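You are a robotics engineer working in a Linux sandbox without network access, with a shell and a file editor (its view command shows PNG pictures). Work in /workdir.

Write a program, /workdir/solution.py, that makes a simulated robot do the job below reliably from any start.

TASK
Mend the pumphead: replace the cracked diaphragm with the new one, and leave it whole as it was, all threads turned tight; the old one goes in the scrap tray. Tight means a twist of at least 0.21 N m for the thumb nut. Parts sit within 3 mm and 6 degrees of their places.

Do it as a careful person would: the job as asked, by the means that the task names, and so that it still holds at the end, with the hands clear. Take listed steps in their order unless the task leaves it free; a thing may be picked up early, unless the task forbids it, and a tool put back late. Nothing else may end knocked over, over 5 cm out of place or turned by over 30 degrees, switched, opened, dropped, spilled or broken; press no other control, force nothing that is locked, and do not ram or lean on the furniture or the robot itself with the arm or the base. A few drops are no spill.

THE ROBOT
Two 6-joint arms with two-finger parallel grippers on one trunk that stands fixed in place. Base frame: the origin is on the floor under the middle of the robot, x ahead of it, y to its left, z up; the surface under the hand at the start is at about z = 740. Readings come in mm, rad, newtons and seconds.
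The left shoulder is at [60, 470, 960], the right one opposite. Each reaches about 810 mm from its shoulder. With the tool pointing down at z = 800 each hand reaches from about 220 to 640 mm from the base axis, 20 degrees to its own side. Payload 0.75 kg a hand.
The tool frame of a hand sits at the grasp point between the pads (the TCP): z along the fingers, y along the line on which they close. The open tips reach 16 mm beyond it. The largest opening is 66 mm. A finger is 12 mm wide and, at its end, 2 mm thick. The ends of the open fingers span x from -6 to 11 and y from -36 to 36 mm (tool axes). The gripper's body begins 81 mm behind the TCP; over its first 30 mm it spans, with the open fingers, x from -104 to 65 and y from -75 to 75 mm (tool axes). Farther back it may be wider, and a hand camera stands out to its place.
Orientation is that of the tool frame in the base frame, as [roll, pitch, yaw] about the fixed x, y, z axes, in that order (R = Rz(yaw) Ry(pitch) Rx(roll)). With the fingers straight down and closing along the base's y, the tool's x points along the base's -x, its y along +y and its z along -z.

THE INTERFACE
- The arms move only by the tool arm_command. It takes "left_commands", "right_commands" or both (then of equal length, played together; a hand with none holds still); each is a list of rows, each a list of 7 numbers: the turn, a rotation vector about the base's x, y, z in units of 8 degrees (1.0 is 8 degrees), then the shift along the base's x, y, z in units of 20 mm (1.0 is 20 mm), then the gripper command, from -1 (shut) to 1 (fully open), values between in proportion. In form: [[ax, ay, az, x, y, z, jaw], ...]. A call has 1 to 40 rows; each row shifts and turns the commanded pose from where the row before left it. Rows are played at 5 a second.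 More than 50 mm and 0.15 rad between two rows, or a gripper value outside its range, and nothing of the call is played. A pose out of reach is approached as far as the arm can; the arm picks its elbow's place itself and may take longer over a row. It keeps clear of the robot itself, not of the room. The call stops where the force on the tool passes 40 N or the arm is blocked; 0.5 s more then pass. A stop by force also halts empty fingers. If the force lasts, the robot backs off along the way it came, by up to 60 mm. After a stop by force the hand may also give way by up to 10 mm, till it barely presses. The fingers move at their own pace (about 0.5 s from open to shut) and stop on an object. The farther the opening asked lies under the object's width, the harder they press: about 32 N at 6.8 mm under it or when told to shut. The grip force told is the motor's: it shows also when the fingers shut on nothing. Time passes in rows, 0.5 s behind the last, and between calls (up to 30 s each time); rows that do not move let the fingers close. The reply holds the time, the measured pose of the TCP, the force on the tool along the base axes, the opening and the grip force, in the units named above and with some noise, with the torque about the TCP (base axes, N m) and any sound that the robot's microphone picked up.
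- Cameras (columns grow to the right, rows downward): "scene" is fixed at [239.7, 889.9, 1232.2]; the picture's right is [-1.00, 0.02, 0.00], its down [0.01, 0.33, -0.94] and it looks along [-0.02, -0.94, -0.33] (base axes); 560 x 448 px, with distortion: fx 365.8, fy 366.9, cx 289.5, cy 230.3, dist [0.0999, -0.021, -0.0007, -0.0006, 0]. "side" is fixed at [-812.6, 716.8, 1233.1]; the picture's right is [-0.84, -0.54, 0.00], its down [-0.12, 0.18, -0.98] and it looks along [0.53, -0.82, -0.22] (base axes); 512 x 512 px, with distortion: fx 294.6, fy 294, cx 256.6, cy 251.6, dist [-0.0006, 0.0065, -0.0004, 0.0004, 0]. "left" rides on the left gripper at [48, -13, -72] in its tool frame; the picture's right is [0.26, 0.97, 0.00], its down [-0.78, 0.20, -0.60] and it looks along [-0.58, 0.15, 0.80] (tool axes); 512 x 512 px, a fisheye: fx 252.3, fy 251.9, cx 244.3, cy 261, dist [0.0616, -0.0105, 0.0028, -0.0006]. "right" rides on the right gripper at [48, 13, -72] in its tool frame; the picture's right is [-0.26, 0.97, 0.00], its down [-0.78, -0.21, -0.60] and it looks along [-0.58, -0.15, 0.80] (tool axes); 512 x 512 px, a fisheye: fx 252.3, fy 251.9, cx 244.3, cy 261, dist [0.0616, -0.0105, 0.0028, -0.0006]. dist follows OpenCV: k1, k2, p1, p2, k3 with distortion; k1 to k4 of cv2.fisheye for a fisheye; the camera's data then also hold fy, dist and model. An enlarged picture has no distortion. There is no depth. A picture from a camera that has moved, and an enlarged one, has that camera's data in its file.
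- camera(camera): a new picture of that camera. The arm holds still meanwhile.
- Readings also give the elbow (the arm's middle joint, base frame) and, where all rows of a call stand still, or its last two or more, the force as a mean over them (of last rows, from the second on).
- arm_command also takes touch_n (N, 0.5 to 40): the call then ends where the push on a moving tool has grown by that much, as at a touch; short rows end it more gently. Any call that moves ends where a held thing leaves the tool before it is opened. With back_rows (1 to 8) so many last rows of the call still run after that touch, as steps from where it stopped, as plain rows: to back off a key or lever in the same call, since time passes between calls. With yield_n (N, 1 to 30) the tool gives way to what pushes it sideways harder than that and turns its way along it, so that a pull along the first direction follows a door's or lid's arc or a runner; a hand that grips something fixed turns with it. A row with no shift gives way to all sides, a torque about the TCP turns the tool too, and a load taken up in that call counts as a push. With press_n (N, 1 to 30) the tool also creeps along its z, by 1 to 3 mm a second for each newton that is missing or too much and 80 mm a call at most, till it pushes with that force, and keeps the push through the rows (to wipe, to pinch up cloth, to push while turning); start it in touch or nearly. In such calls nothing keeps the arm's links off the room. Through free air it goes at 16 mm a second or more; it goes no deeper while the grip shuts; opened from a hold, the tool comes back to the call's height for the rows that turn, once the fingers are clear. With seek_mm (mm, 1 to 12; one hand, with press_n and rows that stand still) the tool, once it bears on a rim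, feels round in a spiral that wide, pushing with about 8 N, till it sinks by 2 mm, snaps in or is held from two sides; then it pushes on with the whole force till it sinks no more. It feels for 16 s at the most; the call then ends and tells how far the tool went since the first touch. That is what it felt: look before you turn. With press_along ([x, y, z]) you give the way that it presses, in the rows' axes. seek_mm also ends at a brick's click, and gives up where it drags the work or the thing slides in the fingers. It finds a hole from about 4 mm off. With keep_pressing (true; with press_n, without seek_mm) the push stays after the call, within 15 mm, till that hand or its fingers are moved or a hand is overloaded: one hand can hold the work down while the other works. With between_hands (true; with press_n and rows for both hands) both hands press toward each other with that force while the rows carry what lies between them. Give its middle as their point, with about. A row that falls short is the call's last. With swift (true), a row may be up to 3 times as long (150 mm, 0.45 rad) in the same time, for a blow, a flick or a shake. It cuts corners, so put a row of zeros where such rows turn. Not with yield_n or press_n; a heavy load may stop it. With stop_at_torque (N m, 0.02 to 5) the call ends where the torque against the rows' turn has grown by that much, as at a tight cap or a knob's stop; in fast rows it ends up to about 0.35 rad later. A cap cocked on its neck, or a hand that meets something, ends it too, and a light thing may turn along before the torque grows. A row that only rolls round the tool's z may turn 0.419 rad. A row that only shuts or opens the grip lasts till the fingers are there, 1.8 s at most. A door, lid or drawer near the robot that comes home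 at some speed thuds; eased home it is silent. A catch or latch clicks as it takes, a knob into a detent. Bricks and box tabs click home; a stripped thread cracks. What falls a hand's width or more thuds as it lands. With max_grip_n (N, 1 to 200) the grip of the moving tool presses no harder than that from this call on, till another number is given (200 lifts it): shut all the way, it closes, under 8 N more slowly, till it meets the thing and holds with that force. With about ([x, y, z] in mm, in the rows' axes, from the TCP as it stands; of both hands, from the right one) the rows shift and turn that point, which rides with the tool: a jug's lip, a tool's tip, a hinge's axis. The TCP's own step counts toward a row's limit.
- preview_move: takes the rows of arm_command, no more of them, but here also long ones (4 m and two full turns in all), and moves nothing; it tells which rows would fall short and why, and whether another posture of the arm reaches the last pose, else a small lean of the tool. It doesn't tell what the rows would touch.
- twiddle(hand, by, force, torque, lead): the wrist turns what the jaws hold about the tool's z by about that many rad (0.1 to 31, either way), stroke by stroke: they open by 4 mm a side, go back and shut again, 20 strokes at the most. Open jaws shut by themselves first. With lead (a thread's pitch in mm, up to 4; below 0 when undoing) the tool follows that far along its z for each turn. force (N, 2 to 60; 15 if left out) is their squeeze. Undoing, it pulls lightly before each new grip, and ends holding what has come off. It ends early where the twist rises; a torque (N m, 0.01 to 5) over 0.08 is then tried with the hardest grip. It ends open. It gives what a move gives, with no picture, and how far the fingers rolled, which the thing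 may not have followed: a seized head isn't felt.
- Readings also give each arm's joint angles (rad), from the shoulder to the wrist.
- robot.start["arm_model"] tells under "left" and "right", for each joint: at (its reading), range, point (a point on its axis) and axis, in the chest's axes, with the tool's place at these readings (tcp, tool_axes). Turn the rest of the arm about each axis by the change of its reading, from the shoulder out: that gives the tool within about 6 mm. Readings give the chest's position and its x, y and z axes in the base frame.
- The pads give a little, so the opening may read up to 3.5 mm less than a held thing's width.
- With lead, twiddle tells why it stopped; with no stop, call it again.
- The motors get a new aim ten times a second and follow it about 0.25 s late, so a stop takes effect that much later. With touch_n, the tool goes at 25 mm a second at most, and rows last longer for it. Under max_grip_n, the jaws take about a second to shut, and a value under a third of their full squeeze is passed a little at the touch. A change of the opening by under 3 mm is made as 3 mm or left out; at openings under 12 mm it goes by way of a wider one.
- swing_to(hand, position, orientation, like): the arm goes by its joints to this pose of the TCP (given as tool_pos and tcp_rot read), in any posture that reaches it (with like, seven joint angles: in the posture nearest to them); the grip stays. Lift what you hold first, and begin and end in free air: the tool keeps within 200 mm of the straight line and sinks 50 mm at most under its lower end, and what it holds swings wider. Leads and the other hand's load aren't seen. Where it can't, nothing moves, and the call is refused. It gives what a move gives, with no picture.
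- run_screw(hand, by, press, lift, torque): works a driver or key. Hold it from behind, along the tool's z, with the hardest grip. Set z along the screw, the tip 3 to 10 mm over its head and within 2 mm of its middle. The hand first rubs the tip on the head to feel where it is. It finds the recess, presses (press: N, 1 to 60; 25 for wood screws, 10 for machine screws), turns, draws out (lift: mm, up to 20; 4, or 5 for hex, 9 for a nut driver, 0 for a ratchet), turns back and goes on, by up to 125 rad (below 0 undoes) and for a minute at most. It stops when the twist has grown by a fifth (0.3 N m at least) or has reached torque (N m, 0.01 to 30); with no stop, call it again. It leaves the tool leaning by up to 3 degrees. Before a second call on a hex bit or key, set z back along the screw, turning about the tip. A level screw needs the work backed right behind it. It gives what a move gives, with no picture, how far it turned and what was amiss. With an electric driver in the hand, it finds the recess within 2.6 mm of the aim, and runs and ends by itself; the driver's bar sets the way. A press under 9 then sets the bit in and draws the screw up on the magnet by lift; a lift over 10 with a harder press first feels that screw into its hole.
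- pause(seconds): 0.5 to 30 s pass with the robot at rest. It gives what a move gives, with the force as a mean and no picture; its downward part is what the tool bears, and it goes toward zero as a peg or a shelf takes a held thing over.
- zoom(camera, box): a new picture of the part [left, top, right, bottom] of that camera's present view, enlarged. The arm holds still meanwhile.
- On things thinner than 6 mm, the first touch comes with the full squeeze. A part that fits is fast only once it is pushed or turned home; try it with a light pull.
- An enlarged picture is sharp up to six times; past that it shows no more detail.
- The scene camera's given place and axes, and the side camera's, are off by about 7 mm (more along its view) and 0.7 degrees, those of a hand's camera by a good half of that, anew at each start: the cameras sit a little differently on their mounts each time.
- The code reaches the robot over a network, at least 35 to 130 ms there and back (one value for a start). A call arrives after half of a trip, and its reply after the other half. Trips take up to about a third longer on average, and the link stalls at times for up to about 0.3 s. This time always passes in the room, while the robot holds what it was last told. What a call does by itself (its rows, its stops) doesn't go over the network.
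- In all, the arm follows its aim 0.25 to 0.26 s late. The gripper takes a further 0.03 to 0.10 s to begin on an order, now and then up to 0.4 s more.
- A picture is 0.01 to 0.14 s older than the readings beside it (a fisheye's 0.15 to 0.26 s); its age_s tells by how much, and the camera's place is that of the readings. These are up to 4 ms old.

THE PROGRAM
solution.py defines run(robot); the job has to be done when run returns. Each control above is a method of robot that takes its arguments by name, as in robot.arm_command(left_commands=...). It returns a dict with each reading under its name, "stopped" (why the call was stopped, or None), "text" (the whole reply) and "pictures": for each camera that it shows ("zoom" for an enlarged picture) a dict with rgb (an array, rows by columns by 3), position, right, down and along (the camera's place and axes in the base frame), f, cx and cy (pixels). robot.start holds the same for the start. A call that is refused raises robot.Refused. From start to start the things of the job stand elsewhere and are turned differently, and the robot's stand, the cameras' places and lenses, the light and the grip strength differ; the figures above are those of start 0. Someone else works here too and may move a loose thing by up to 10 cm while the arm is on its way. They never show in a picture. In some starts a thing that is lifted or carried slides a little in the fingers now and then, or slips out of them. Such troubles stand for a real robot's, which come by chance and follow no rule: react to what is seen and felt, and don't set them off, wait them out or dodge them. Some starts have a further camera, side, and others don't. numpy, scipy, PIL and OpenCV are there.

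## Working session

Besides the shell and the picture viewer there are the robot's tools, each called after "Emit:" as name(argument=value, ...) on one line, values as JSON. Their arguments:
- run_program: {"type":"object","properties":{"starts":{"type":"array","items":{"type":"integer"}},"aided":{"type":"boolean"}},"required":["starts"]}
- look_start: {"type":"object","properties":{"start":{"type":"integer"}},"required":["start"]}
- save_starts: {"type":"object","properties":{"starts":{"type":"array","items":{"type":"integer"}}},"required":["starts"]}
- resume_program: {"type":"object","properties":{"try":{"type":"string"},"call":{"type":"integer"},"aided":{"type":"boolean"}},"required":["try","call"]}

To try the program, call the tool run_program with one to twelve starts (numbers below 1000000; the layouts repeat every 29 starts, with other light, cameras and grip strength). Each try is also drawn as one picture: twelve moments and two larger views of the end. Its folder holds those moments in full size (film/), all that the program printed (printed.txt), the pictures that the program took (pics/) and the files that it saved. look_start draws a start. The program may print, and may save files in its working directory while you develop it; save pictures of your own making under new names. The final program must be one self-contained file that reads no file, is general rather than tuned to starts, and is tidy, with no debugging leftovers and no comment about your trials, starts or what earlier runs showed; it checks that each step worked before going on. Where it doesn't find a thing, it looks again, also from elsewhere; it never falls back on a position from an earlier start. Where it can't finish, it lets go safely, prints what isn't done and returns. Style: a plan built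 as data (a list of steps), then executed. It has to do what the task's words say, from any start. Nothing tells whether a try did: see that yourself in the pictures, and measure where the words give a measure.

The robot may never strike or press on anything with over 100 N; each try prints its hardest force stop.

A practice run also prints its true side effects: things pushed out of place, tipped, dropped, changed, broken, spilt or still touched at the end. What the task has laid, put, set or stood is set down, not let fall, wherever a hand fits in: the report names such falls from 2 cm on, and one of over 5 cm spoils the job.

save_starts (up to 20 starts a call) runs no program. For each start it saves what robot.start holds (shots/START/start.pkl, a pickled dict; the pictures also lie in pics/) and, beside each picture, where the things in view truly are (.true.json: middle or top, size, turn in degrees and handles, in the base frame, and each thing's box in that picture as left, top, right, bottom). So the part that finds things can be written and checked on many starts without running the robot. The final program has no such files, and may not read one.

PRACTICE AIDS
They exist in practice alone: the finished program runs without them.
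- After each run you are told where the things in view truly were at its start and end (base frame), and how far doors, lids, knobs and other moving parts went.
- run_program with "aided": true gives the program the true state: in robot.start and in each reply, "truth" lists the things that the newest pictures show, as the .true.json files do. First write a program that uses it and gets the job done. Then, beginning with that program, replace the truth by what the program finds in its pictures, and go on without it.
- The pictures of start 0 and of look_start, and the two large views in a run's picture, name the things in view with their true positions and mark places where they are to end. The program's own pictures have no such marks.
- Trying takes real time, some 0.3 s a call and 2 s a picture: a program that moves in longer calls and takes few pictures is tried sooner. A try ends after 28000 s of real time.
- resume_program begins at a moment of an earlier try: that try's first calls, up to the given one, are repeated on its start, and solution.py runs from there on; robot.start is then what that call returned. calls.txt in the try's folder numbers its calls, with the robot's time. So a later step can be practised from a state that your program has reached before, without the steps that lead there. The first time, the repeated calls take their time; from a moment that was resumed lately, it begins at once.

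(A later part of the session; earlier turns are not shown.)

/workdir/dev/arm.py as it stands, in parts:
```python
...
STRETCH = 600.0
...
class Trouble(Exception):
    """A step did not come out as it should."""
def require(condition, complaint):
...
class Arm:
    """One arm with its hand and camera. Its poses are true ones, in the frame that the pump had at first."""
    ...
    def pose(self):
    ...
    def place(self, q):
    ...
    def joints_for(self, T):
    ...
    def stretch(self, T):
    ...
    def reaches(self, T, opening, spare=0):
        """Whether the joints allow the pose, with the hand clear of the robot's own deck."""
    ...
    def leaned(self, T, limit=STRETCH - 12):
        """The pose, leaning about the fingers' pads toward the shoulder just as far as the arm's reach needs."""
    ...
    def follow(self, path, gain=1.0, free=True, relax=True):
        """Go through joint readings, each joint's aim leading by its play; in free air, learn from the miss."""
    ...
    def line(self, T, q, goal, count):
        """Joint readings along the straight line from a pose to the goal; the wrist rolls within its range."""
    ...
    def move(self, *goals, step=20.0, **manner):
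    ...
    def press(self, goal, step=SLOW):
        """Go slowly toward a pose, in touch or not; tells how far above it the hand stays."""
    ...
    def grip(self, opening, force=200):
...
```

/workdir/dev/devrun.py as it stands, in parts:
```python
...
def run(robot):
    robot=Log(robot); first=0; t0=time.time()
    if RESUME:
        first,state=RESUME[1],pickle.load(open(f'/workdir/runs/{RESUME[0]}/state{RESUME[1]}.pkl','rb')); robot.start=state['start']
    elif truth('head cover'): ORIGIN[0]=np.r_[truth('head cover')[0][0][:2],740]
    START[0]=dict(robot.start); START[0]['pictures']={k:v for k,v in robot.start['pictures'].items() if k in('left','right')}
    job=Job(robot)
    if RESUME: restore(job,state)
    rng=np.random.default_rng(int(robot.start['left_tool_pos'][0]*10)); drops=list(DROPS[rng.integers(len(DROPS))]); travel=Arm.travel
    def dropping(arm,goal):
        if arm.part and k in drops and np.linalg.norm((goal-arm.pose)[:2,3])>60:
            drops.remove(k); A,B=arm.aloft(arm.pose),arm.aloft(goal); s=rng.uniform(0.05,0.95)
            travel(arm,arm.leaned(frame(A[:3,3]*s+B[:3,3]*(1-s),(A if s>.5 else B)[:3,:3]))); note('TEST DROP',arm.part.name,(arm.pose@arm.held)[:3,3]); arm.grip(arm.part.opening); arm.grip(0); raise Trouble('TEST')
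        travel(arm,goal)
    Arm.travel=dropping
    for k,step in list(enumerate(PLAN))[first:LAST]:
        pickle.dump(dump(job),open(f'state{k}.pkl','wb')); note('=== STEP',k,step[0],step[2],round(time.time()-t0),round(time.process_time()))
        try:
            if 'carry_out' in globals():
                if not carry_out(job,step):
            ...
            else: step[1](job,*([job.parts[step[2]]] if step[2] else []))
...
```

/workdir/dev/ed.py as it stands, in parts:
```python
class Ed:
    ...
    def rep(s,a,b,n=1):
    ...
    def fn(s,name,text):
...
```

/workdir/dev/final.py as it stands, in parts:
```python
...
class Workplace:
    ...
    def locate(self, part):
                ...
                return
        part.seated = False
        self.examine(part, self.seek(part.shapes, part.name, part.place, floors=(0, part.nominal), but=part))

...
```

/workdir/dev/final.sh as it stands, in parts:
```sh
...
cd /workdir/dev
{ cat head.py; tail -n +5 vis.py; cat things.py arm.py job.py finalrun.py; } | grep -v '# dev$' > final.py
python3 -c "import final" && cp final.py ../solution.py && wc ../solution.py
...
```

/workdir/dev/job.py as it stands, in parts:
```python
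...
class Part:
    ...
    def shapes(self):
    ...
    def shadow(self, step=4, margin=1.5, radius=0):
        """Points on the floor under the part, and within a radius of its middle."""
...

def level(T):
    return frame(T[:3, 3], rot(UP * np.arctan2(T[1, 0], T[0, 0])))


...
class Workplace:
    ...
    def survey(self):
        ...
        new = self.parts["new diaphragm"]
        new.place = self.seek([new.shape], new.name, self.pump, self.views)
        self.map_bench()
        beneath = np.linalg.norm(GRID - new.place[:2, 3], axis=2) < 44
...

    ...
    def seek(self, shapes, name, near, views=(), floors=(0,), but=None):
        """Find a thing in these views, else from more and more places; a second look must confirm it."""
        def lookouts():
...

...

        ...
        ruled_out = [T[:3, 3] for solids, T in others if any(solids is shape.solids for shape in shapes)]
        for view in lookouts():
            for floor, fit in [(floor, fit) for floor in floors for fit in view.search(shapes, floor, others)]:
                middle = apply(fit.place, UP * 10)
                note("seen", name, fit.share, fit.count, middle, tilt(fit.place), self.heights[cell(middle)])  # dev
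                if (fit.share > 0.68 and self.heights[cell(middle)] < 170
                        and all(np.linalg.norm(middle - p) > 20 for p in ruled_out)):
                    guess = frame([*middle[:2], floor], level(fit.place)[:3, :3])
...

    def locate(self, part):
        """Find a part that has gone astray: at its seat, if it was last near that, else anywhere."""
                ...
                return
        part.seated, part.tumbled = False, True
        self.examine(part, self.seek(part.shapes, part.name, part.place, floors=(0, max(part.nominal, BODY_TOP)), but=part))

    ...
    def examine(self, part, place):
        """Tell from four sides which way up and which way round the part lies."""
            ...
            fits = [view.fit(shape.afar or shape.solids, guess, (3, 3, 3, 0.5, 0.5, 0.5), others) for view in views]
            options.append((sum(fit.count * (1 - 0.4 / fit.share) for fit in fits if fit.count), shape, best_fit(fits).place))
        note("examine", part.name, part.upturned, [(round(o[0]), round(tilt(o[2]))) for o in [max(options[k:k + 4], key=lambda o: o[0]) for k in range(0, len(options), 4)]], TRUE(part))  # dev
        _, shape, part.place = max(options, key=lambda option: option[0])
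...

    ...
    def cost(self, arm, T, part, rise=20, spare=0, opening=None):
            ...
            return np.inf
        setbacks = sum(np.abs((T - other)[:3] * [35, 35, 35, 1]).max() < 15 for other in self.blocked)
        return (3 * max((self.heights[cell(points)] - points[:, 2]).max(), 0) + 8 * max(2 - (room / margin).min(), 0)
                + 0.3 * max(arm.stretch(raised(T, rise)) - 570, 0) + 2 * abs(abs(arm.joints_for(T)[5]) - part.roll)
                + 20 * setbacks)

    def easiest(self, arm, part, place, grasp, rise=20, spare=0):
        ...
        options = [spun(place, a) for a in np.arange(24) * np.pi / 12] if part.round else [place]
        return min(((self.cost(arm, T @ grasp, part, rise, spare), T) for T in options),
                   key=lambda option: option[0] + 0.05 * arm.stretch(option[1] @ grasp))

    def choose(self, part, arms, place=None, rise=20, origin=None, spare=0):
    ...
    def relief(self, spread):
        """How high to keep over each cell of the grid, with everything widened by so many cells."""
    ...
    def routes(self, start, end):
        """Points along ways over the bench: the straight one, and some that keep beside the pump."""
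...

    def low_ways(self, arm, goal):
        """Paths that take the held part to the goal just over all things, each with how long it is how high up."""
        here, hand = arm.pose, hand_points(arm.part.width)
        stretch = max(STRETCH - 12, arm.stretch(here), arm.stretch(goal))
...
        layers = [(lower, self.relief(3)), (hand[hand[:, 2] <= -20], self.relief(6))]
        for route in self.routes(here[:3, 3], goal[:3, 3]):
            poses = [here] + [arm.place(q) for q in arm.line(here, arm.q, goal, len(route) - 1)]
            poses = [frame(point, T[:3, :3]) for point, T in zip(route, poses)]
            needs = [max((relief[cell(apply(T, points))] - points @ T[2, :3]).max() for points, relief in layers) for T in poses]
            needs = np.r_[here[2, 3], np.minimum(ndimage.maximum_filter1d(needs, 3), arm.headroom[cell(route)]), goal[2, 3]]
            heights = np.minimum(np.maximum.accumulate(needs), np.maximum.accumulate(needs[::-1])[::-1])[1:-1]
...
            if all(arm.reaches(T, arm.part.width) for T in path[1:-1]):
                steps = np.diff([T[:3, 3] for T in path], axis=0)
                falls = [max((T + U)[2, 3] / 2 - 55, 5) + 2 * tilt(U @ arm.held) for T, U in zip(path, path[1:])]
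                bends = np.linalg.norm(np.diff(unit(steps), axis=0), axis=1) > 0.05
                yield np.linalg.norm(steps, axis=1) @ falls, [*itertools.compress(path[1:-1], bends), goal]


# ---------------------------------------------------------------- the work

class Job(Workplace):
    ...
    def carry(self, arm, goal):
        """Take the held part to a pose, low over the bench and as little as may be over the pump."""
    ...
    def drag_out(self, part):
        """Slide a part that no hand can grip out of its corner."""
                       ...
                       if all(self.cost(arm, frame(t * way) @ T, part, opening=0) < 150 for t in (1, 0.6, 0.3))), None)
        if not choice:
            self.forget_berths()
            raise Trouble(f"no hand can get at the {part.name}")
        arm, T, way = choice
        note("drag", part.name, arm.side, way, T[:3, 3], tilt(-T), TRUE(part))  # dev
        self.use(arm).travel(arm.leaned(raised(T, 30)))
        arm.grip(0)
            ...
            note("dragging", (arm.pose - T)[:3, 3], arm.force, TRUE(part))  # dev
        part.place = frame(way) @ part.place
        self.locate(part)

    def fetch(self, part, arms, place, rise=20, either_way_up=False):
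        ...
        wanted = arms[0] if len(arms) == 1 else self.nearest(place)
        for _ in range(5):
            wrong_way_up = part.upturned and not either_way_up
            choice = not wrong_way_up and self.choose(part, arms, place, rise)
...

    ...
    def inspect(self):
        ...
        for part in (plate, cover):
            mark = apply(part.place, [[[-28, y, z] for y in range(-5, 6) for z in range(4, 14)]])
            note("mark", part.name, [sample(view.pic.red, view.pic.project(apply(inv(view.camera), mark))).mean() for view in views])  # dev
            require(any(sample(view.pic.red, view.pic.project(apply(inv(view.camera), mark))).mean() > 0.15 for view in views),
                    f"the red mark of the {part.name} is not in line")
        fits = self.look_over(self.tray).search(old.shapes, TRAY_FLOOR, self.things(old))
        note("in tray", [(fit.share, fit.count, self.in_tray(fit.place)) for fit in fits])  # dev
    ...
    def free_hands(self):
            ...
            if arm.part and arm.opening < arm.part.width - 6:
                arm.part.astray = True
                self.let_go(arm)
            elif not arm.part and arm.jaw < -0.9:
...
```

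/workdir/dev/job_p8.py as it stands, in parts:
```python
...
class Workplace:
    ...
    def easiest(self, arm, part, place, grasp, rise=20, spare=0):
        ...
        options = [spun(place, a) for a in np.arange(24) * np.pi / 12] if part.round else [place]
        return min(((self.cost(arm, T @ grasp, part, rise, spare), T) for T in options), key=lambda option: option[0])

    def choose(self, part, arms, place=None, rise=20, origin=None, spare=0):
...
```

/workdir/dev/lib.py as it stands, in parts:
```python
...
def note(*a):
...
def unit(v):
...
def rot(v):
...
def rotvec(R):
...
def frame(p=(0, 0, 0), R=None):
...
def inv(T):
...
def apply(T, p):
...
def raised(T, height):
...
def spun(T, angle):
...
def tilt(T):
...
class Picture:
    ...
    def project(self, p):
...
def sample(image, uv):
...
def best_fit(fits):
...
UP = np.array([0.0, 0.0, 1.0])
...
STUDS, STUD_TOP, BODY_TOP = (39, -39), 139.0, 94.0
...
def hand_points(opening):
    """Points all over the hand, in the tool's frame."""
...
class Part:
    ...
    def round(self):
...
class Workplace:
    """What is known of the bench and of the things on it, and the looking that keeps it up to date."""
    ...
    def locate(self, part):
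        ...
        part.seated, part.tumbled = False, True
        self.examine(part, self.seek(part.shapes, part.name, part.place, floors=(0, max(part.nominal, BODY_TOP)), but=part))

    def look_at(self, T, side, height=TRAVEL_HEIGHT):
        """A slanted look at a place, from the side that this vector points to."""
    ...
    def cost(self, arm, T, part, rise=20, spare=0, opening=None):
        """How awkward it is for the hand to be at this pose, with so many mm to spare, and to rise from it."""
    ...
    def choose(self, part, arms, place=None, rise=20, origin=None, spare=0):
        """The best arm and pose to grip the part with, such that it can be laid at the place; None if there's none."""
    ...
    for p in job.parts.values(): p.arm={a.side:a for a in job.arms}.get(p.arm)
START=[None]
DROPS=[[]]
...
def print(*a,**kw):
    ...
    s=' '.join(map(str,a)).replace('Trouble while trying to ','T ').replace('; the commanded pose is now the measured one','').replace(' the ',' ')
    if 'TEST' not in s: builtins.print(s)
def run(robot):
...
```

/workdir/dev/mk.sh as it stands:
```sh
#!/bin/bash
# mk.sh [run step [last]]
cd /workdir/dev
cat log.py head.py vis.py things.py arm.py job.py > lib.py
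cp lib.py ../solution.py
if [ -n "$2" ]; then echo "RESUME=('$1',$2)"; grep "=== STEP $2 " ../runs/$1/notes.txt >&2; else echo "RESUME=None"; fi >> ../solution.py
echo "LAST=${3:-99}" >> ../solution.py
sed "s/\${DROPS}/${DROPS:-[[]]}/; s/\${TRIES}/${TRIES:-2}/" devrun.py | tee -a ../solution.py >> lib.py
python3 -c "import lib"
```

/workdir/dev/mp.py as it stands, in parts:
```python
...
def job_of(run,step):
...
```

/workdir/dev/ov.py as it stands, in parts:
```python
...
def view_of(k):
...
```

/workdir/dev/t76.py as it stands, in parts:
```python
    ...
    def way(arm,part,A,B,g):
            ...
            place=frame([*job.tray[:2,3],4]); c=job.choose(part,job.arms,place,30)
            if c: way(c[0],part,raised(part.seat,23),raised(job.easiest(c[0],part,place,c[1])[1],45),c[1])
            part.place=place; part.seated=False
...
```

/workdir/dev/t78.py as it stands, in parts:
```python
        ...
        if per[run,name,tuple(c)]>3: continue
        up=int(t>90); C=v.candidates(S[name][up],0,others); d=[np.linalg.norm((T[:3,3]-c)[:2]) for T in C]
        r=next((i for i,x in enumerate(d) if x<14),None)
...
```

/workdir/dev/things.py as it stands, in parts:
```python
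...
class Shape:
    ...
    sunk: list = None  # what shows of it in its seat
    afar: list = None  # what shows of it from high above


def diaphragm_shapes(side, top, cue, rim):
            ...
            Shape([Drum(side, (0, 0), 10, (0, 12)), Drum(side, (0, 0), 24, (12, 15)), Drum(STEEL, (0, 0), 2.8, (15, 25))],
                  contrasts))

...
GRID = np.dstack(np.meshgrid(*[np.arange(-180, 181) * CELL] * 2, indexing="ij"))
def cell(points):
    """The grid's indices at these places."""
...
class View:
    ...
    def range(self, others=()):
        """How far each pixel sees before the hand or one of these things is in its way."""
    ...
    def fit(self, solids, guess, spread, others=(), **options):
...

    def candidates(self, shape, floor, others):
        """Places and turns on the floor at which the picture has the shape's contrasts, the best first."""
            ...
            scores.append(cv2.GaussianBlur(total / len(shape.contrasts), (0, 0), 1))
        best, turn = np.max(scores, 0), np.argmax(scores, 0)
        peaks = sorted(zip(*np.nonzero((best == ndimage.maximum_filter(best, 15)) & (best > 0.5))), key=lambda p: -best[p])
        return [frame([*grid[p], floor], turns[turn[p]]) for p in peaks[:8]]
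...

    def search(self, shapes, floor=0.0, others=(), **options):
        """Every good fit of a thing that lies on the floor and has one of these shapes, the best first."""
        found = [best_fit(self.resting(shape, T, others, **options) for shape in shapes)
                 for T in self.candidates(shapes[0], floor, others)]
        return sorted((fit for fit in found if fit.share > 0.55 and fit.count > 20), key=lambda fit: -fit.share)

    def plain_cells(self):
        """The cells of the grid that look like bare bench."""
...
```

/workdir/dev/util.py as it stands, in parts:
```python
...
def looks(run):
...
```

```bash
cd /workdir/dev && cat > p11.py <<'E'
from ed import Ed
with Ed('things.py') as e:
    e.rep('''    afar: list = None  # what shows of it from high above
''','''    afar: list = None  # what shows of it from high above
    credit: float = 1.0  # less where it has so few edges that it fits too easily
''')
    e.rep("""                  contrasts))""","""                  contrasts, credit=0.7))""")
    e.rep("def candidates(self, shape, floor, others):","def candidates(self, shape, floor, others, allowed):")
    e.rep("""        best, turn = np.max(scores, 0), np.argmax(scores, 0)
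""","""        best, turn = np.max(scores, 0) * (allowed is None or allowed[cell(grid)]), np.argmax(scores, 0)
""")
    e.rep("def search(self, shapes, floor=0.0, others=(), **options):","def search(self, shapes, floor=0.0, others=(), allowed=None, **options):")
    e.rep("self.candidates(shapes[0], floor, others)]","self.candidates(shapes[0], floor, others, allowed)]")
    e.rep('''    def plain_cells(self):''','''    def redness(self, place):
        """How red the picture is where a plate or cover at this pose has its mark."""
        mark = [[[-28, y, z] for y in range(-5, 6) for z in range(4, 14)]]
        return sample(self.pic.red, self.pic.project(apply(inv(self.camera) @ place, mark))).mean()

    def plain_cells(self):''')
with Ed('job.py') as e:
    e.rep("for fit in view.search(shapes, floor, others)]:","for fit in view.search(shapes, floor, others, allowed[floor])]:")
    e.rep("""        for view in lookouts():""","""        allowed = {floor: np.linalg.norm(GRID - self.pump[:2, 3], axis=2) < 65 if floor else self.heights < 170 for floor in floors}
        for view in lookouts():""")
    e.rep("""                if (fit.share > 0.68 and self.heights[cell(middle)] < 170
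                        and all(np.linalg.norm(middle - p) > 20 for p in ruled_out)):""","""                if fit.share > 0.68 and all(np.linalg.norm(middle - p) > 20 for p in ruled_out):""")
    e.rep("""            options.append((sum(fit.count * (1 - 0.4 / fit.share) for fit in fits if fit.count), shape, best_fit(fits).place))
""","""            score = shape.credit * sum(fit.count * (1 - 0.35 / fit.share) for fit in fits if fit.count)
            if not part.round:
                score += 300 * max(view.redness(fit.place) for view, fit in zip(views, fits))
            options.append((score * (1 if part.tumbled or shape is part.shape else 0.7), shape, best_fit(fits).place))
""")
    e.rep("""        part.seated, part.tumbled = False, True
""","""        part.seated = False
""")
    e.rep("""                arm.part.astray = True
""","""                arm.part.astray = arm.part.tumbled = True
""")
    e.rep("""        new.place = self.seek([new.shape], new.name, self.pump, self.views)
""","""        self.examine(new, self.seek([new.shape], new.name, self.pump, self.views))
""")
    e.rep("""            mark = apply(part.place, [[[-28, y, z] for y in range(-5, 6) for z in range(4, 14)]])
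            note("mark", part.name, [sample(view.pic.red, view.pic.project(apply(inv(view.camera), mark))).mean() for view in views])  # dev
            require(any(sample(view.pic.red, view.pic.project(apply(inv(view.camera), mark))).mean() > 0.15 for view in views),
                    f"the red mark of the {part.name} is not in line")
""","""            require(max(view.redness(part.place) for view in views) > 0.15, f"the red mark of the {part.name} is not in line")
""")
    e.rep("""            if not choice:
                self.drag_out(part)
                continue
""","""            if not choice:
                if attempt:
                    self.drag_out(part)
                self.locate(part)
                continue
""")
    e.rep("        for _ in range(5):\n            wrong","        for attempt in range(7):\n            wrong")
    e.rep("""        part.place = frame(way) @ part.place
        self.locate(part)
""","""        part.place = frame(way) @ part.place
""")
with Ed('devrun.py') as e:
    a=e.s.index('; travel=Arm.travel'); b=e.s.index('    for k,step in')
    e.s=e.s[:a]+'''; carry=Job.carry
    def dropping(job,arm,goal):
        if k in drops and np.linalg.norm((goal-arm.pose)[:2,3])>60:
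            drops.remove(k); P=[arm.pose]+min(job.low_ways(arm,arm.leaned(goal,STRETCH-2)),key=lambda w:w[0])[1]
            w=np.array([np.linalg.norm((B-A)[:3,3])*(1 if (A+B)[2,3]/2>100 else .1) for A,B in zip(P,P[1:])]); i=rng.choice(len(w),p=w/w.sum())
            if i: arm.move(*P[1:i+1],step=14)
            arm.follow(list(arm.line(arm.pose,arm.q,P[i+1],12))[:rng.integers(1,13)]); note('TEST DROP',arm.part.name,(arm.pose@arm.held)[:3,3]); arm.grip(arm.part.opening); arm.press(raised(arm.pose,25),step=5); arm.grip(0); raise Trouble('TEST')
        carry(job,arm,goal)
    Job.carry=dropping
'''+e.s[b:]
E
python3 p11.py && grep -n "tumbled" job.py | cut -c1-150
```

```text
31:    tumbled: bool = False
304:            options.append((score * (1 if part.tumbled or shape is part.shape else 0.7), shape, best_fit(fits).place))
430:        if part.shape is PLATE and under is not None and not cover.tumbled:
529:        elif abs(seen[2, 3] - part.nominal) < 2 and not part.tumbled:
822:        if part.tumbled and not part.round:
984:                arm.part.astray = arm.part.tumbled = True
```

```bash
cd /workdir/dev && python3 - <<'E'
from ed import Ed
with Ed('job.py') as e:
    e.rep("""floors=(0, max(part.nominal, BODY_TOP)), but=part))
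""","""floors=(0, max(part.nominal, BODY_TOP)), but=part))
        part.tumbled = True
""")
with Ed('devrun.py') as e:
    e.rep("    if 'TEST' not in s: builtins.print(s)","    if 'TEST' not in s and SAID.count(s)<2: builtins.print(s); SAID.append(s)")
    e.rep("START=[None]","START=[None]; SAID=[]")
E
TRIES=6 DROPS='[[2,4,5,6,7,7,8,9,10],[3,5,7,7,8,8,9,11],[4,4,6,7,7,9,9,10,11]]' ./mk.sh && python3 t76.py 033_start10 | grep "crack\|new"; sed -i 's/v.candidates(S\[name\]\[up\],0,others)/v.candidates(S[name][up],0,others,None)/' t78.py; python3 - <<'E'
from ov import *
from mp import job_of
job=job_of('033_start23',8); L,K=looks('033_start23'); p=job.parts['valve plate']; p.tumbled=True
ks=iter([view_of(k) for k in K if 731<=k[0]<=753])
Workplace.look_over=lambda *a,**k: next(ks)
import lib; lib.note=print; lib.TRUE=lambda p:''
job.locate(p); print(p.place)
E
```

```text
10 crack r 1.8s n24 61>49 tilt72 0,0,104 0,0,116 10,0,122 21,0,123 42,0,123 52,0,118 73,1,118 83,2,100 88,-4,99 88,-13,80 90,-31,77 92,-55,63 92,-72,59 92,-80,58 89,-121,60 87,-129,60 10,-236,49 10,-236,49
10 new d l 1.3s n25 21>12 tilt2 -96,63,26 -96,63,52 -81,43,52 -77,35,53 -77,9,53 -77,1,88 -69,0,106 0,0,106 0,0,109
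seen valve plate 0.9732142857142857 218 [151.04 -26.75  10.99] 0.8314689885320468 0.0
again valve plate 1.0 203 [150.67 -26.31  11.59] 1.2456549069413982
examine valve plate False [(664, 1), (564, 1), (531, 1), (415, 1)] 
[[  1.     0.    -0.01 150.42]
 [ -0.     1.     0.   -26.64]
 [  0.01  -0.     1.     1.9 ]
 [  0.     0.     0.     1.  ]]
```

```bash
cd /workdir/dev && python3 - <<'E'
from mp import *
job=job_of('033_start10',6); part=job.parts['cracked diaphragm']; place=frame([*job.tray[:2,3],4]); arm,g=job.choose(part,job.arms,place,30)
A=part.place@g; print(arm.side,arm.joints_for(A),A[:3,2],arm.stretch(A))
for a in range(0,24,2):
    T=spun(place,a*np.pi/12)@g; print(a,arm.joints_for(T),T[:3,2],round(arm.stretch(T)),round(job.cost(arm,T,part),1))
E
```

```text
right [ 0.96  0.92  0.94  0.51  0.8  -2.16] [ 0.    0.62 -0.79] 564.9285402375384
0 [ 0.59  0.62  1.88  1.18  0.6  -1.06] [ 0.    0.62 -0.79] 405 176.9
2 [ 0.55  0.76  1.57  0.81  1.01 -0.97] [-0.31  0.53 -0.79] 470 575.8
4 [ 0.58  0.95  1.16  0.57  1.42 -0.8 ] [-0.53  0.31 -0.79] 537 1.5
6 [ 0.66  1.2   0.66  0.37  1.84 -0.56] [-0.62  0.   -0.79] 590 inf
8 [ 0.76  1.42  0.2   0.15  2.18 -0.2 ] [-0.53 -0.31 -0.79] 619 inf
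10 [ 0.87  1.42  0.2  -0.16  2.18  0.3 ] [-0.31 -0.53 -0.79] 621 inf
12 [ 0.98  1.23  0.59 -0.4   1.89  0.69] [-0.   -0.62 -0.79] 594 inf
14 [ 1.06  0.98  1.12 -0.59  1.46  0.94] [ 0.31 -0.53 -0.79] 544 inf
16 [ 1.1   0.78  1.53 -0.82  1.05  1.12] [ 0.53 -0.31 -0.79] 478 inf
18 [ 1.06  0.63  1.85 -1.17  0.64  1.22] [ 0.62 -0.   -0.79] 411 0.7
20 [ 0.93  0.54  2.05 -1.88  0.26  1.03] [ 0.53  0.31 -0.79] 365 1.1
22 [ 0.74  0.54  2.06  1.99  0.23 -0.78] [ 0.31  0.53 -0.79] 363 1.6
```

```bash
cd /workdir/dev && python3 - <<'E'
from ed import Ed
with Ed('job.py') as e:
    e.rep("""        return min(((self.cost(arm, T @ grasp, part, rise, spare), T) for T in options),
                   key=lambda option: option[0] + 0.05 * arm.stretch(option[1] @ grasp))
""","""        return min(((self.cost(arm, T @ grasp, part, rise, spare), T) for T in options), key=lambda option: option[0])
""")
    e.rep("""        setbacks = sum(""","""        *_, forearm, _, wrist = np.abs(arm.joints_for(T))
        setbacks = sum(""")
    e.rep("""2 * abs(abs(arm.joints_for(T)[5]) - part.roll)
                + 20 * setbacks)""","""2 * abs(wrist - part.roll) + 8 * max(forearm - 1, 0)
                + 20 * setbacks)""")
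    e.fn('low_ways','''
    def low_ways(self, arm, goal):
        """Paths that take the held part to the goal just over all things, each with how long it is how high up."""
        here, hand = arm.pose, hand_points(arm.part.width)
        stretch = max(STRETCH - 12, arm.stretch(here), arm.stretch(goal))
        lower = np.vstack([apply(arm.held, arm.part.shadow()), hand[hand[:, 2] > -20]])
        layers = [(lower, self.relief(3)), (hand[hand[:, 2] <= -20], self.relief(6))]
        turn = np.unwrap([heading(arm.place(q) @ inv(here)) for q in arm.line(here, arm.q, goal, 20)])[-1]
        lean = rotvec(frame(R=rot(UP * -turn)) @ goal @ inv(here))
        for route in self.routes(here[:3, 3], goal[:3, 3]):
            poses = [frame(point, rot(UP * turn * t) @ rot(lean * t) @ here[:3, :3])
                     for point, t in zip(route, np.linspace(0, 1, len(route)))]
            needs = [max((tops[cell(apply(T, points))] - points @ T[2, :3]).max() for points, tops in layers) for T in poses]
            needs = np.r_[here[2, 3], np.minimum(ndimage.maximum_filter1d(needs, 3), arm.headroom[cell(route)]), goal[2, 3]]
            heights = np.minimum(np.maximum.accumulate(needs), np.maximum.accumulate(needs[::-1])[::-1])[1:-1]
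            path = [here] + [arm.leaned(raised(T, height), stretch) for T, height in zip(poses, heights)] + [goal]
            if all(arm.reaches(T, arm.part.width) for T in path[1:-1]):
                steps = np.diff([T[:3, 3] for T in path], axis=0)
                falls = [max((T + U)[2, 3] / 2 - 55, 5) + 2 * tilt(U @ arm.held) for T, U in zip(path, path[1:])]
                kept = (np.linalg.norm(np.diff(unit(steps), axis=0), axis=1) > 0.05) | (np.arange(len(route)) % 3 == 0)
                yield np.linalg.norm(steps, axis=1) @ falls, [*itertools.compress(path[1:-1], kept), goal]
''')
    e.rep('''def level(T):
    return frame(T[:3, 3], rot(UP * np.arctan2(T[1, 0], T[0, 0])))
''','''def heading(T):
    return np.arctan2(T[1, 0] - T[0, 1], T[0, 0] + T[1, 1])


def level(T):
    return frame(T[:3, 3], rot(UP * heading(T)))
''')
E
TRIES=6 DROPS='[[2,4,5,6,7,7,8,9,10],[3,5,7,7,8,8,9,11],[4,4,6,7,7,9,9,10,11]]' ./mk.sh && python3 t76.py 033_start10 032_start4 033_start23 | grep "crack\|new\|NONE"
```

```text
10 crack r 2.9s n5 40>31 tilt27 0,0,104 0,0,115 -20,0,115 -30,-1,111 -58,0,111 -82,-4,95 -82,-32,95 -81,-61,95 -79,-90,94 -77,-120,94 -75,-141,94 -67,-158,93 -60,-166,58 -15,-213,49 4,-230,49 10,-236,49
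10 new d l 0.9s n25 21>12 tilt2 -96,63,26 -96,63,52 -80,43,52 -77,35,53 -77,18,53 -77,10,53 -77,1,88 -69,0,106 -43,0,106 -17,0,106 0,0,109
t4 crack r 3.2s n6 43>39 tilt16 0,0,104 1,1,151 -23,-17,151 -38,-29,151 -46,-35,123 -54,-41,115 -89,-73,104 -110,-93,104 -112,-101,104 -112,-121,104 -110,-151,104 -109,-182,103 -109,-193,91 -108,-203,91 -108,-214,79 -107,-223,49 -105,-241,49 -97,-243,49 -77,-243,49 -48,-241,49 -18,-239,49 10,-236,49 10,-236,49
t4 new d l 1.1s n25 22>11 tilt2 -117,102,24 -117,102,33 -108,80,33 -98,57,33 -89,32,34 -82,16,34 -79,7,41 -72,4,106 -55,3,106 -28,1,106 0,0,106 0,0,109
23 crack r 1.7s n24 30>15 tilt0 0,0,104 0,0,106 -29,0,106 -58,-2,106 -67,-2,106 -77,-3,89 -81,-8,61 -81,-18,55 -82,-37,55 -82,-66,53 -81,-95,53 -80,-124,53 -79,-143,53 -76,-151,53 -56,-172,53 -36,-192,49 -16,-211,49 3,-229,49 9,-236,49
23 new d l 1.2s n25 28>17 tilt2 -64,240,27 -64,240,52 -65,213,53 -67,187,53 -68,161,53 -69,134,53 -71,108,53 -72,82,53 -73,56,53 -75,29,53 -75,12,53 -76,3,88 -70,0,106 -53,0,106 -26,0,106 0,0,106 0,0,109
```

```bash
cd /workdir/dev && python3 - <<'E'
from ed import Ed
with Ed('job.py') as e:
    e.rep("""        return min(((self.cost(arm, T @ grasp, part, rise, spare), T) for T in options), key=lambda option: option[0])
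""","""        lean = arm.pose[:2, 2] * (arm.part is part)
        return min(((self.cost(arm, T @ grasp, part, rise, spare), T) for T in options),
                   key=lambda option: option[0] - 25 * lean @ (option[1] @ grasp)[:2, 2])
""")
with Ed('t76.py') as e:
    e.rep("            if c: way(c[0]","            if c: c[0].part=part; c[0].q=c[0].joints_for(part.seat@c[1]); way(c[0]")
E
TRIES=6 DROPS='[[2,4,5,6,7,7,8,9,10],[3,5,7,7,8,8,9,11],[4,4,6,7,7,9,9,10,11]]' ./mk.sh && python3 t76.py 033_start10 032_start4 | grep "crack\|NONE"
```

```text
10 crack r 1.2s n24 32>27 tilt0 0,0,104 0,0,115 -27,0,115 -45,0,115 -71,0,106 -74,-6,89 -74,-33,89 -74,-60,89 -74,-87,89 -74,-114,89 -73,-141,89 -68,-148,89 -56,-161,89 -38,-182,89 -20,-202,89 -2,-222,89 10,-236,89 10,-236,49
t4 crack r 1.2s n19 30>18 tilt0 0,0,104 0,0,115 -26,0,115 -43,0,115 -69,0,106 -78,0,89 -87,0,58 -86,-18,52 -86,-44,52 -86,-71,52 -85,-97,52 -85,-124,52 -85,-141,52 -78,-148,52 -60,-167,52 -41,-185,52 -22,-204,52 -3,-223,52 10,-236,49
```

Emit:
run_program(starts=[22,10,4,28,9,18], aided=true)

```text
start 22: the program ran to its end; ended at 1291 s after 692 calls; force stops 0; side effects: none; picture: runs/034_start22/film.png
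truly, at the start (base frame, mm): new diaphragm middle [371.0, -14.0, 752.0], turned -121.0 degrees; valve plate middle [482.0, -80.0, 844.0], turned -90.0 degrees; head cover middle [482.0, -80.0, 862.0], turned -90.0 degrees; thumb nut middle [482.0, -41.0, 878.0], turned -90.0 degrees; thumb nut middle [482.0, -119.0, 878.0], turned -90.0 degrees; scrap tray top [492.0, -315.0, 744.0], turned 90.0 degrees; scrap tray middle [492.0, -315.0, 752.0], turned -90.0 degrees; spares block middle [482.0, 90.0, 748.0], turned -90.0 degrees; cold pack middle [452.0, -490.0, 748.0], turned -95.0 degrees; spare pump middle [482.0, -120.0, 810.0], turned -90.0 degrees; blue lead middle [409.0, 273.0, 743.0]; sample case middle [562.0, -490.0, 749.0], turned -86.0 degrees; blue plug middle [503.0, 249.0, 746.0], turned 90.0 degrees; brown mailer left inner wall middle [469.0, -606.0, 741.0], turned to 0.0 degrees (shut 90.0, open 0.0)
truly, at the end (base frame, mm): new diaphragm middle [371.0, -14.0, 752.0], turned -121.0 degrees; valve plate middle [364.0, -458.0, 750.0], turned -90.0 degrees; head cover middle [384.0, -106.0, 748.0], turned -96.0 degrees; thumb nut middle [362.0, -359.0, 748.0], turned -150.0 degrees; thumb nut middle [373.0, -279.0, 748.0], turned -176.0 degrees; cracked diaphragm middle [405.0, -80.0, 768.0], turned -91.0 degrees; scrap tray top [492.0, -315.0, 744.0], turned 90.0 degrees; blue lead middle [409.0, 368.0, 743.0]; cold pack middle [452.0, -490.0, 748.0], turned -95.0 degrees; blue lead middle [409.0, 273.0, 743.0]; blue plug middle [503.0, 391.0, 746.0], turned 90.0 degrees; blue plug middle [503.0, 438.0, 746.0], turned 90.0 degrees; blue plug middle [503.0, 344.0, 746.0], turned 90.0 degrees; scrap tray middle [492.0, -315.0, 752.0], turned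 -90.0 degrees; blue plug middle [503.0, 296.0, 746.0], turned 90.0 degrees; blue plug middle [503.0, 249.0, 746.0], turned 90.0 degrees
truly, parts that move: brown mailer left inner wall turns from 90 (shut) to 0 (open) degrees: 0 at the start, 0 to 0 on the way, 0 at the end; brown mailer left wall top turns from 90 (shut) to 0 (open) degrees: 0 at the start, 0 to 0 on the way, 0 at the end; brown mailer left front ear turns from 90 (shut) to 0 (open) degrees: -0 at the start, -0 to -0 on the way, -0 at the end; brown mailer left outer wall turns from 90 (shut) to 0 (open) degrees: -0 at the start, -0 to -0 on the way, -0 at the end; brown mailer left back ear turns from 90 (shut) to 0 (open) degrees: 0 at the start, 0 to 0 on the way, 0 at the end
T scrap cracked diaphragm: cracked diaphragm is not in sight.
T scrap cracked diaphragm: cracked diaphragm is not in sight.
GAVE UP scrap cracked diaphragm

start 10: the program ran to its end; ended at 1606 s after 813 calls; force stops 0; side effects: none; picture: runs/034_start10/film.png
truly, at the start (base frame, mm): new diaphragm middle [286.0, 183.0, 752.0], turned -173.0 degrees; valve plate middle [382.0, 120.0, 844.0], turned -90.0 degrees; head cover middle [382.0, 120.0, 862.0], turned -90.0 degrees; thumb nut middle [382.0, 159.0, 878.0], turned -90.0 degrees; thumb nut middle [382.0, 81.0, 878.0], turned -90.0 degrees; scrap tray top [392.0, -115.0, 744.0], turned 90.0 degrees; spare pump middle [382.0, 80.0, 810.0], turned -90.0 degrees; scrap tray middle [392.0, -115.0, 752.0], turned -90.0 degrees; cold pack middle [352.0, -290.0, 748.0], turned -95.0 degrees; spares block middle [382.0, 290.0, 748.0], turned -90.0 degrees; sample case middle [462.0, -290.0, 749.0], turned -86.0 degrees; blue plug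 middle [403.0, 449.0, 746.0], turned 90.0 degrees; blue lead middle [309.0, 473.0, 743.0]; blue plug middle [403.0, 496.0, 746.0], turned 90.0 degrees
truly, at the end (base frame, mm): new diaphragm middle [301.0, 115.0, 762.0], turned 16.0 degrees; valve plate middle [280.0, 149.0, 750.0], turned -60.0 degrees; head cover middle [512.0, 169.0, 748.0], turned -90.0 degrees; thumb nut middle [383.0, 220.0, 748.0], turned -51.0 degrees; thumb nut middle [261.0, -42.0, 748.0], turned -168.0 degrees; cracked diaphragm middle [392.0, -113.0, 756.0], turned -75.0 degrees; scrap tray top [392.0, -115.0, 744.0], turned 90.0 degrees; brown mailer left inner wall middle [369.0, -406.0, 741.0], turned to 0.0 degrees (shut 90.0, open 0.0); brown mailer left wall top middle [369.0, -440.0, 741.0], turned to 0.0 degrees (shut 90.0, open 0.0); blue plug middle [403.0, 449.0, 746.0], turned 90.0 degrees; blue lead middle [309.0, 473.0, 743.0]; brown mailer left outer wall middle [369.0, -475.0, 741.0], turned to -0.0 degrees (shut 90.0, open 0.0); cold pack middle [352.0, -290.0, 748.0], turned -95.0 degrees; brown mailer left front ear middle [280.0, -484.0, 741.0], turned to -0.0 degrees (shut 90.0, open 0.0); spares block middle [382.0, 290.0, 748.0], turned -90.0 degrees; blue plug middle [403.0, 496.0, 746.0], turned 90.0 degrees
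truly, parts that move: brown mailer left inner wall turns from 90 (shut) to 0 (open) degrees: 0 at the start, 0 to 0 on the way, 0 at the end; brown mailer left wall top turns from 90 (shut) to 0 (open) degrees: 0 at the start, 0 to 0 on the way, 0 at the end; brown mailer left outer wall turns from 90 (shut) to 0 (open) degrees: -0 at the start, -0 to -0 on the way, -0 at the end; brown mailer left front ear turns from 90 (shut) to 0 (open) degrees: -0 at the start, -0 to -0 on the way, -0 at the end; brown mailer left back ear turns from 90 (shut) to 0 (open) degrees: 0 at the start, 0 to 0 on the way, 0 at the end; brown mailer front wall turns from 90 (shut) to 0 (open) degrees: 0 at the start, 0 to 0 on the way, 0 at the end; brown mailer back wall turns from 90 (shut) to 0 (open) degrees: -0 at the start, -0 to -0 on the way, -0 at the end; brown mailer left lid wing turns from 90 (shut) to 0 (open) degrees: 0 at the start, 0 to 0 on the way, 0 at the end
T scrap cracked diaphragm: scrap tray is not where it was.
T put in new diaphragm: new diaphragm is not in sight.
T put in new diaphragm: new diaphragm is not in sight.
GAVE UP put in new diaphragm

start 4: the program ran to its end; ended at 1472 s after 620 calls; force stops 0; side effects: dp new on the floor; picture: runs/034_start4/film.png
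truly, at the start (base frame, mm): new diaphragm middle [315.0, 222.0, 752.0], turned 144.0 degrees; valve plate middle [432.0, 120.0, 844.0], turned -90.0 degrees; head cover middle [432.0, 120.0, 862.0], turned -90.0 degrees; thumb nut middle [432.0, 159.0, 878.0], turned -90.0 degrees; thumb nut middle [432.0, 81.0, 878.0], turned -90.0 degrees; scrap tray top [442.0, -115.0, 744.0], turned 90.0 degrees; spares block middle [432.0, 290.0, 748.0], turned -90.0 degrees; spare pump middle [432.0, 80.0, 810.0], turned -90.0 degrees; blue plug middle [453.0, 450.0, 746.0], turned 90.0 degrees; blue lead middle [358.0, 473.0, 743.0]; scrap tray middle [442.0, -115.0, 752.0], turned -90.0 degrees; blue plug middle [453.0, 496.0, 746.0], turned 90.0 degrees; leaflet middle [706.0, 226.0, 873.0], turned -93.0 degrees; blue plug middle [453.0, 545.0, 746.0], turned 90.0 degrees; cold pack middle [402.0, -290.0, 748.0], turned -95.0 degrees; blue lead middle [358.0, 568.0, 743.0]
truly, at the end (base frame, mm): new diaphragm middle [836.0, 560.0, 12.0], turned -64.0 degrees; valve plate middle [372.0, 167.0, 780.0], turned -106.0 degrees; head cover middle [354.0, 217.0, 756.0], turned -129.0 degrees; thumb nut middle [534.0, 208.0, 748.0], turned -149.0 degrees; thumb nut middle [551.0, 72.0, 748.0], turned 46.0 degrees; cracked diaphragm middle [432.0, 120.0, 833.0], turned -90.0 degrees; scrap tray top [442.0, -115.0, 744.0], turned 90.0 degrees; blue lead middle [358.0, 473.0, 743.0]; brown mailer left front ear middle [331.0, -484.0, 741.0], turned to -0.0 degrees (shut 90.0, open 0.0); brown mailer left inner wall middle [420.0, -406.0, 741.0], turned to 0.0 degrees (shut 90.0, open 0.0); brown mailer left wall top middle [420.0, -440.0, 741.0], turned to 0.0 degrees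 (shut 90.0, open 0.0); cold pack middle [402.0, -290.0, 748.0], turned -95.0 degrees; blue plug middle [453.0, 450.0, 746.0], turned 90.0 degrees; brown mailer left outer wall middle [420.0, -475.0, 741.0], turned to -0.0 degrees (shut 90.0, open 0.0); spares block middle [432.0, 290.0, 748.0], turned -90.0 degrees; blue plug middle [453.0, 496.0, 746.0], turned 90.0 degrees
truly, parts that move: brown mailer left front ear turns from 90 (shut) to 0 (open) degrees: -0 at the start, -0 to -0 on the way, -0 at the end; brown mailer left inner wall turns from 90 (shut) to 0 (open) degrees: 0 at the start, 0 to 0 on the way, 0 at the end; brown mailer left wall top turns from 90 (shut) to 0 (open) degrees: 0 at the start, 0 to 0 on the way, 0 at the end; brown mailer left outer wall turns from 90 (shut) to 0 (open) degrees: -0 at the start, -0 to -0 on the way, -0 at the end; brown mailer left back ear turns from 90 (shut) to 0 (open) degrees: 0 at the start, 0 to 0 on the way, 0 at the end; brown mailer front wall turns from 90 (shut) to 0 (open) degrees: 0 at the start, 0 to 0 on the way, 0 at the end
T lift off valve plate: valve plate is not in sight.
T lift off valve plate: valve plate is not in sight.
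GAVE UP lift off valve plate

start 28: the program ran to its end; ended at 1478 s after 652 calls; force stops 0; side effects: none; picture: runs/034_start28/film.png
truly, at the start (base frame, mm): new diaphragm middle [305.0, 289.0, 752.0], turned -45.0 degrees; valve plate middle [332.0, 20.0, 844.0], turned -90.0 degrees; head cover middle [332.0, 20.0, 862.0], turned -90.0 degrees; thumb nut middle [332.0, 59.0, 878.0], turned -90.0 degrees; thumb nut middle [332.0, -19.0, 878.0], turned -90.0 degrees; scrap tray top [342.0, -215.0, 744.0], turned 90.0 degrees; spare pump middle [332.0, -20.0, 810.0], turned -90.0 degrees; spares block middle [332.0, 190.0, 748.0], turned -90.0 degrees; leaflet middle [545.0, -51.0, 873.0], turned -90.0 degrees; scrap tray middle [342.0, -215.0, 752.0], turned -90.0 degrees; blue plug middle [353.0, 350.0, 746.0], turned 90.0 degrees; blue lead middle [258.0, 373.0, 743.0]
truly, at the end (base frame, mm): 
truly, parts that move: brown mailer left inner wall turns from 90 (shut) to 0 (open) degrees: 0 at the start, 0 to 0 on the way, 0 at the end; brown mailer left wall top turns from 90 (shut) to 0 (open) degrees: 0 at the start, 0 to 0 on the way, 0 at the end; brown mailer left outer wall turns from 90 (shut) to 0 (open) degrees: -0 at the start, -0 to -0 on the way, -0 at the end; brown mailer left back ear turns from 90 (shut) to 0 (open) degrees: 0 at the start, 0 to 0 on the way, 0 at the end; brown mailer left front ear turns from 90 (shut) to 0 (open) degrees: -0 at the start, -0 to -0 on the way, -0 at the end
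T lift off valve plate: valve plate is not in sight.
T lift off valve plate: valve plate is not in sight.
GAVE UP lift off valve plate

start 9: the program ran to its end; ended at 1256 s after 695 calls; force stops 0; side effects: dp old on the floor; dp old was dropped, not set down; picture: runs/034_start9/film.png
truly, at the start (base frame, mm): new diaphragm middle [317.0, 71.0, 752.0], turned 125.0 degrees; valve plate middle [432.0, -30.0, 844.0], turned -90.0 degrees; head cover middle [432.0, -30.0, 862.0], turned -90.0 degrees; thumb nut middle [432.0, 9.0, 878.0], turned -90.0 degrees; thumb nut middle [432.0, -69.0, 878.0], turned -90.0 degrees; scrap tray top [442.0, -265.0, 744.0], turned 90.0 degrees; scrap tray middle [442.0, -265.0, 752.0], turned -90.0 degrees; spare pump middle [432.0, -70.0, 810.0], turned -90.0 degrees; cold pack middle [402.0, -440.0, 748.0], turned -95.0 degrees; sample case middle [512.0, -440.0, 749.0], turned -86.0 degrees; spares block middle [432.0, 140.0, 748.0], turned -90.0 degrees; leaflet middle [695.0, -42.0, 873.0], turned -92.0 degrees; blue lead middle [359.0, 323.0, 743.0]; brown mailer left inner wall middle [419.0, -556.0, 741.0], turned to 0.0 degrees (shut 90.0, open 0.0); blue plug middle [453.0, 299.0, 746.0], turned 90.0 degrees; brown mailer left wall top middle [419.0, -590.0, 741.0], turned to 0.0 degrees (shut 90.0, open 0.0)
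truly, at the end (base frame, mm): 
truly, parts that move: brown mailer left inner wall turns from 90 (shut) to 0 (open) degrees: 0 at the start, 0 to 0 on the way, 0 at the end; brown mailer left wall top turns from 90 (shut) to 0 (open) degrees: 0 at the start, 0 to 0 on the way, 0 at the end; brown mailer left front ear turns from 90 (shut) to 0 (open) degrees: -0 at the start, -0 to -0 on the way, -0 at the end; brown mailer left outer wall turns from 90 (shut) to 0 (open) degrees: -0 at the start, -0 to -0 on the way, -0 at the end
T scrap cracked diaphragm: cracked diaphragm is not in sight.
T scrap cracked diaphragm: cracked diaphragm is not in sight.
GAVE UP scrap cracked diaphragm

start 18: the program ran to its end; ended at 2400 s after 1329 calls; force stops 0; side effects: dp nut0 was dropped, not set down; dp cover was dropped, not set down; picture: runs/034_start18/film.png
truly, at the start (base frame, mm): new diaphragm middle [469.0, 307.0, 752.0], turned -13.0 degrees; valve plate middle [382.0, 70.0, 844.0], turned -90.0 degrees; head cover middle [382.0, 70.0, 862.0], turned -90.0 degrees; thumb nut middle [382.0, 109.0, 878.0], turned -90.0 degrees; thumb nut middle [382.0, 31.0, 878.0], turned -90.0 degrees; scrap tray top [392.0, -165.0, 744.0], turned 90.0 degrees; spare pump middle [382.0, 30.0, 810.0], turned -90.0 degrees; scrap tray middle [392.0, -165.0, 752.0], turned -90.0 degrees; spares block middle [382.0, 240.0, 748.0], turned -90.0 degrees; blue lead middle [309.0, 423.0, 743.0]; blue plug middle [403.0, 399.0, 746.0], turned 90.0 degrees; cold pack middle [352.0, -340.0, 748.0], turned -95.0 degrees
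truly, at the end (base frame, mm): new diaphragm middle [382.0, 70.0, 833.0], turned 62.0 degrees; valve plate middle [382.0, 70.0, 844.0], turned -90.0 degrees; head cover middle [382.0, 70.0, 862.0], turned -90.0 degrees; thumb nut middle [382.0, 109.0, 878.0], turned -115.0 degrees; thumb nut middle [382.0, 31.0, 878.0], turned -157.0 degrees; cracked diaphragm middle [401.0, -155.0, 756.0], turned 43.0 degrees; scrap tray top [396.0, -153.0, 744.0], turned 88.0 degrees; cold pack middle [354.0, -350.0, 748.0], turned -92.0 degrees; blue lead middle [309.0, 423.0, 743.0]; blue plug middle [403.0, 399.0, 746.0], turned 90.0 degrees; brown mailer left inner wall middle [369.0, -456.0, 741.0], turned to 0.0 degrees (shut 90.0, open 0.0); blue plug middle [403.0, 446.0, 746.0], turned 90.0 degrees; brown mailer left wall top middle [369.0, -490.0, 741.0], turned to 0.0 degrees (shut 90.0, open 0.0); blue plug middle [403.0, 494.0, 746.0], turned 90.0 degrees; blue lead middle [309.0, 518.0, 743.0]; sample case middle [462.0, -340.0, 749.0], turned -86.0 degrees
truly, parts that move: brown mailer left inner wall turns from 90 (shut) to 0 (open) degrees: 0 at the start, 0 to 0 on the way, 0 at the end; brown mailer left wall top turns from 90 (shut) to 0 (open) degrees: 0 at the start, 0 to 0 on the way, 0 at the end; brown mailer left outer wall turns from 90 (shut) to 0 (open) degrees: -0 at the start, -0 to -0 on the way, -0 at the end; brown mailer left front ear turns from 90 (shut) to 0 (open) degrees: -0 at the start, -0 to -0 on the way, -0 at the end; brown mailer left back ear turns from 90 (shut) to 0 (open) degrees: 0 at the start, 0 to 0 on the way, 0 at the end; brown mailer left lid wing turns from 90 (shut) to 0 (open) degrees: 0 at the start, 0 to 0 on the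 way, 0 at the end
DONE
```

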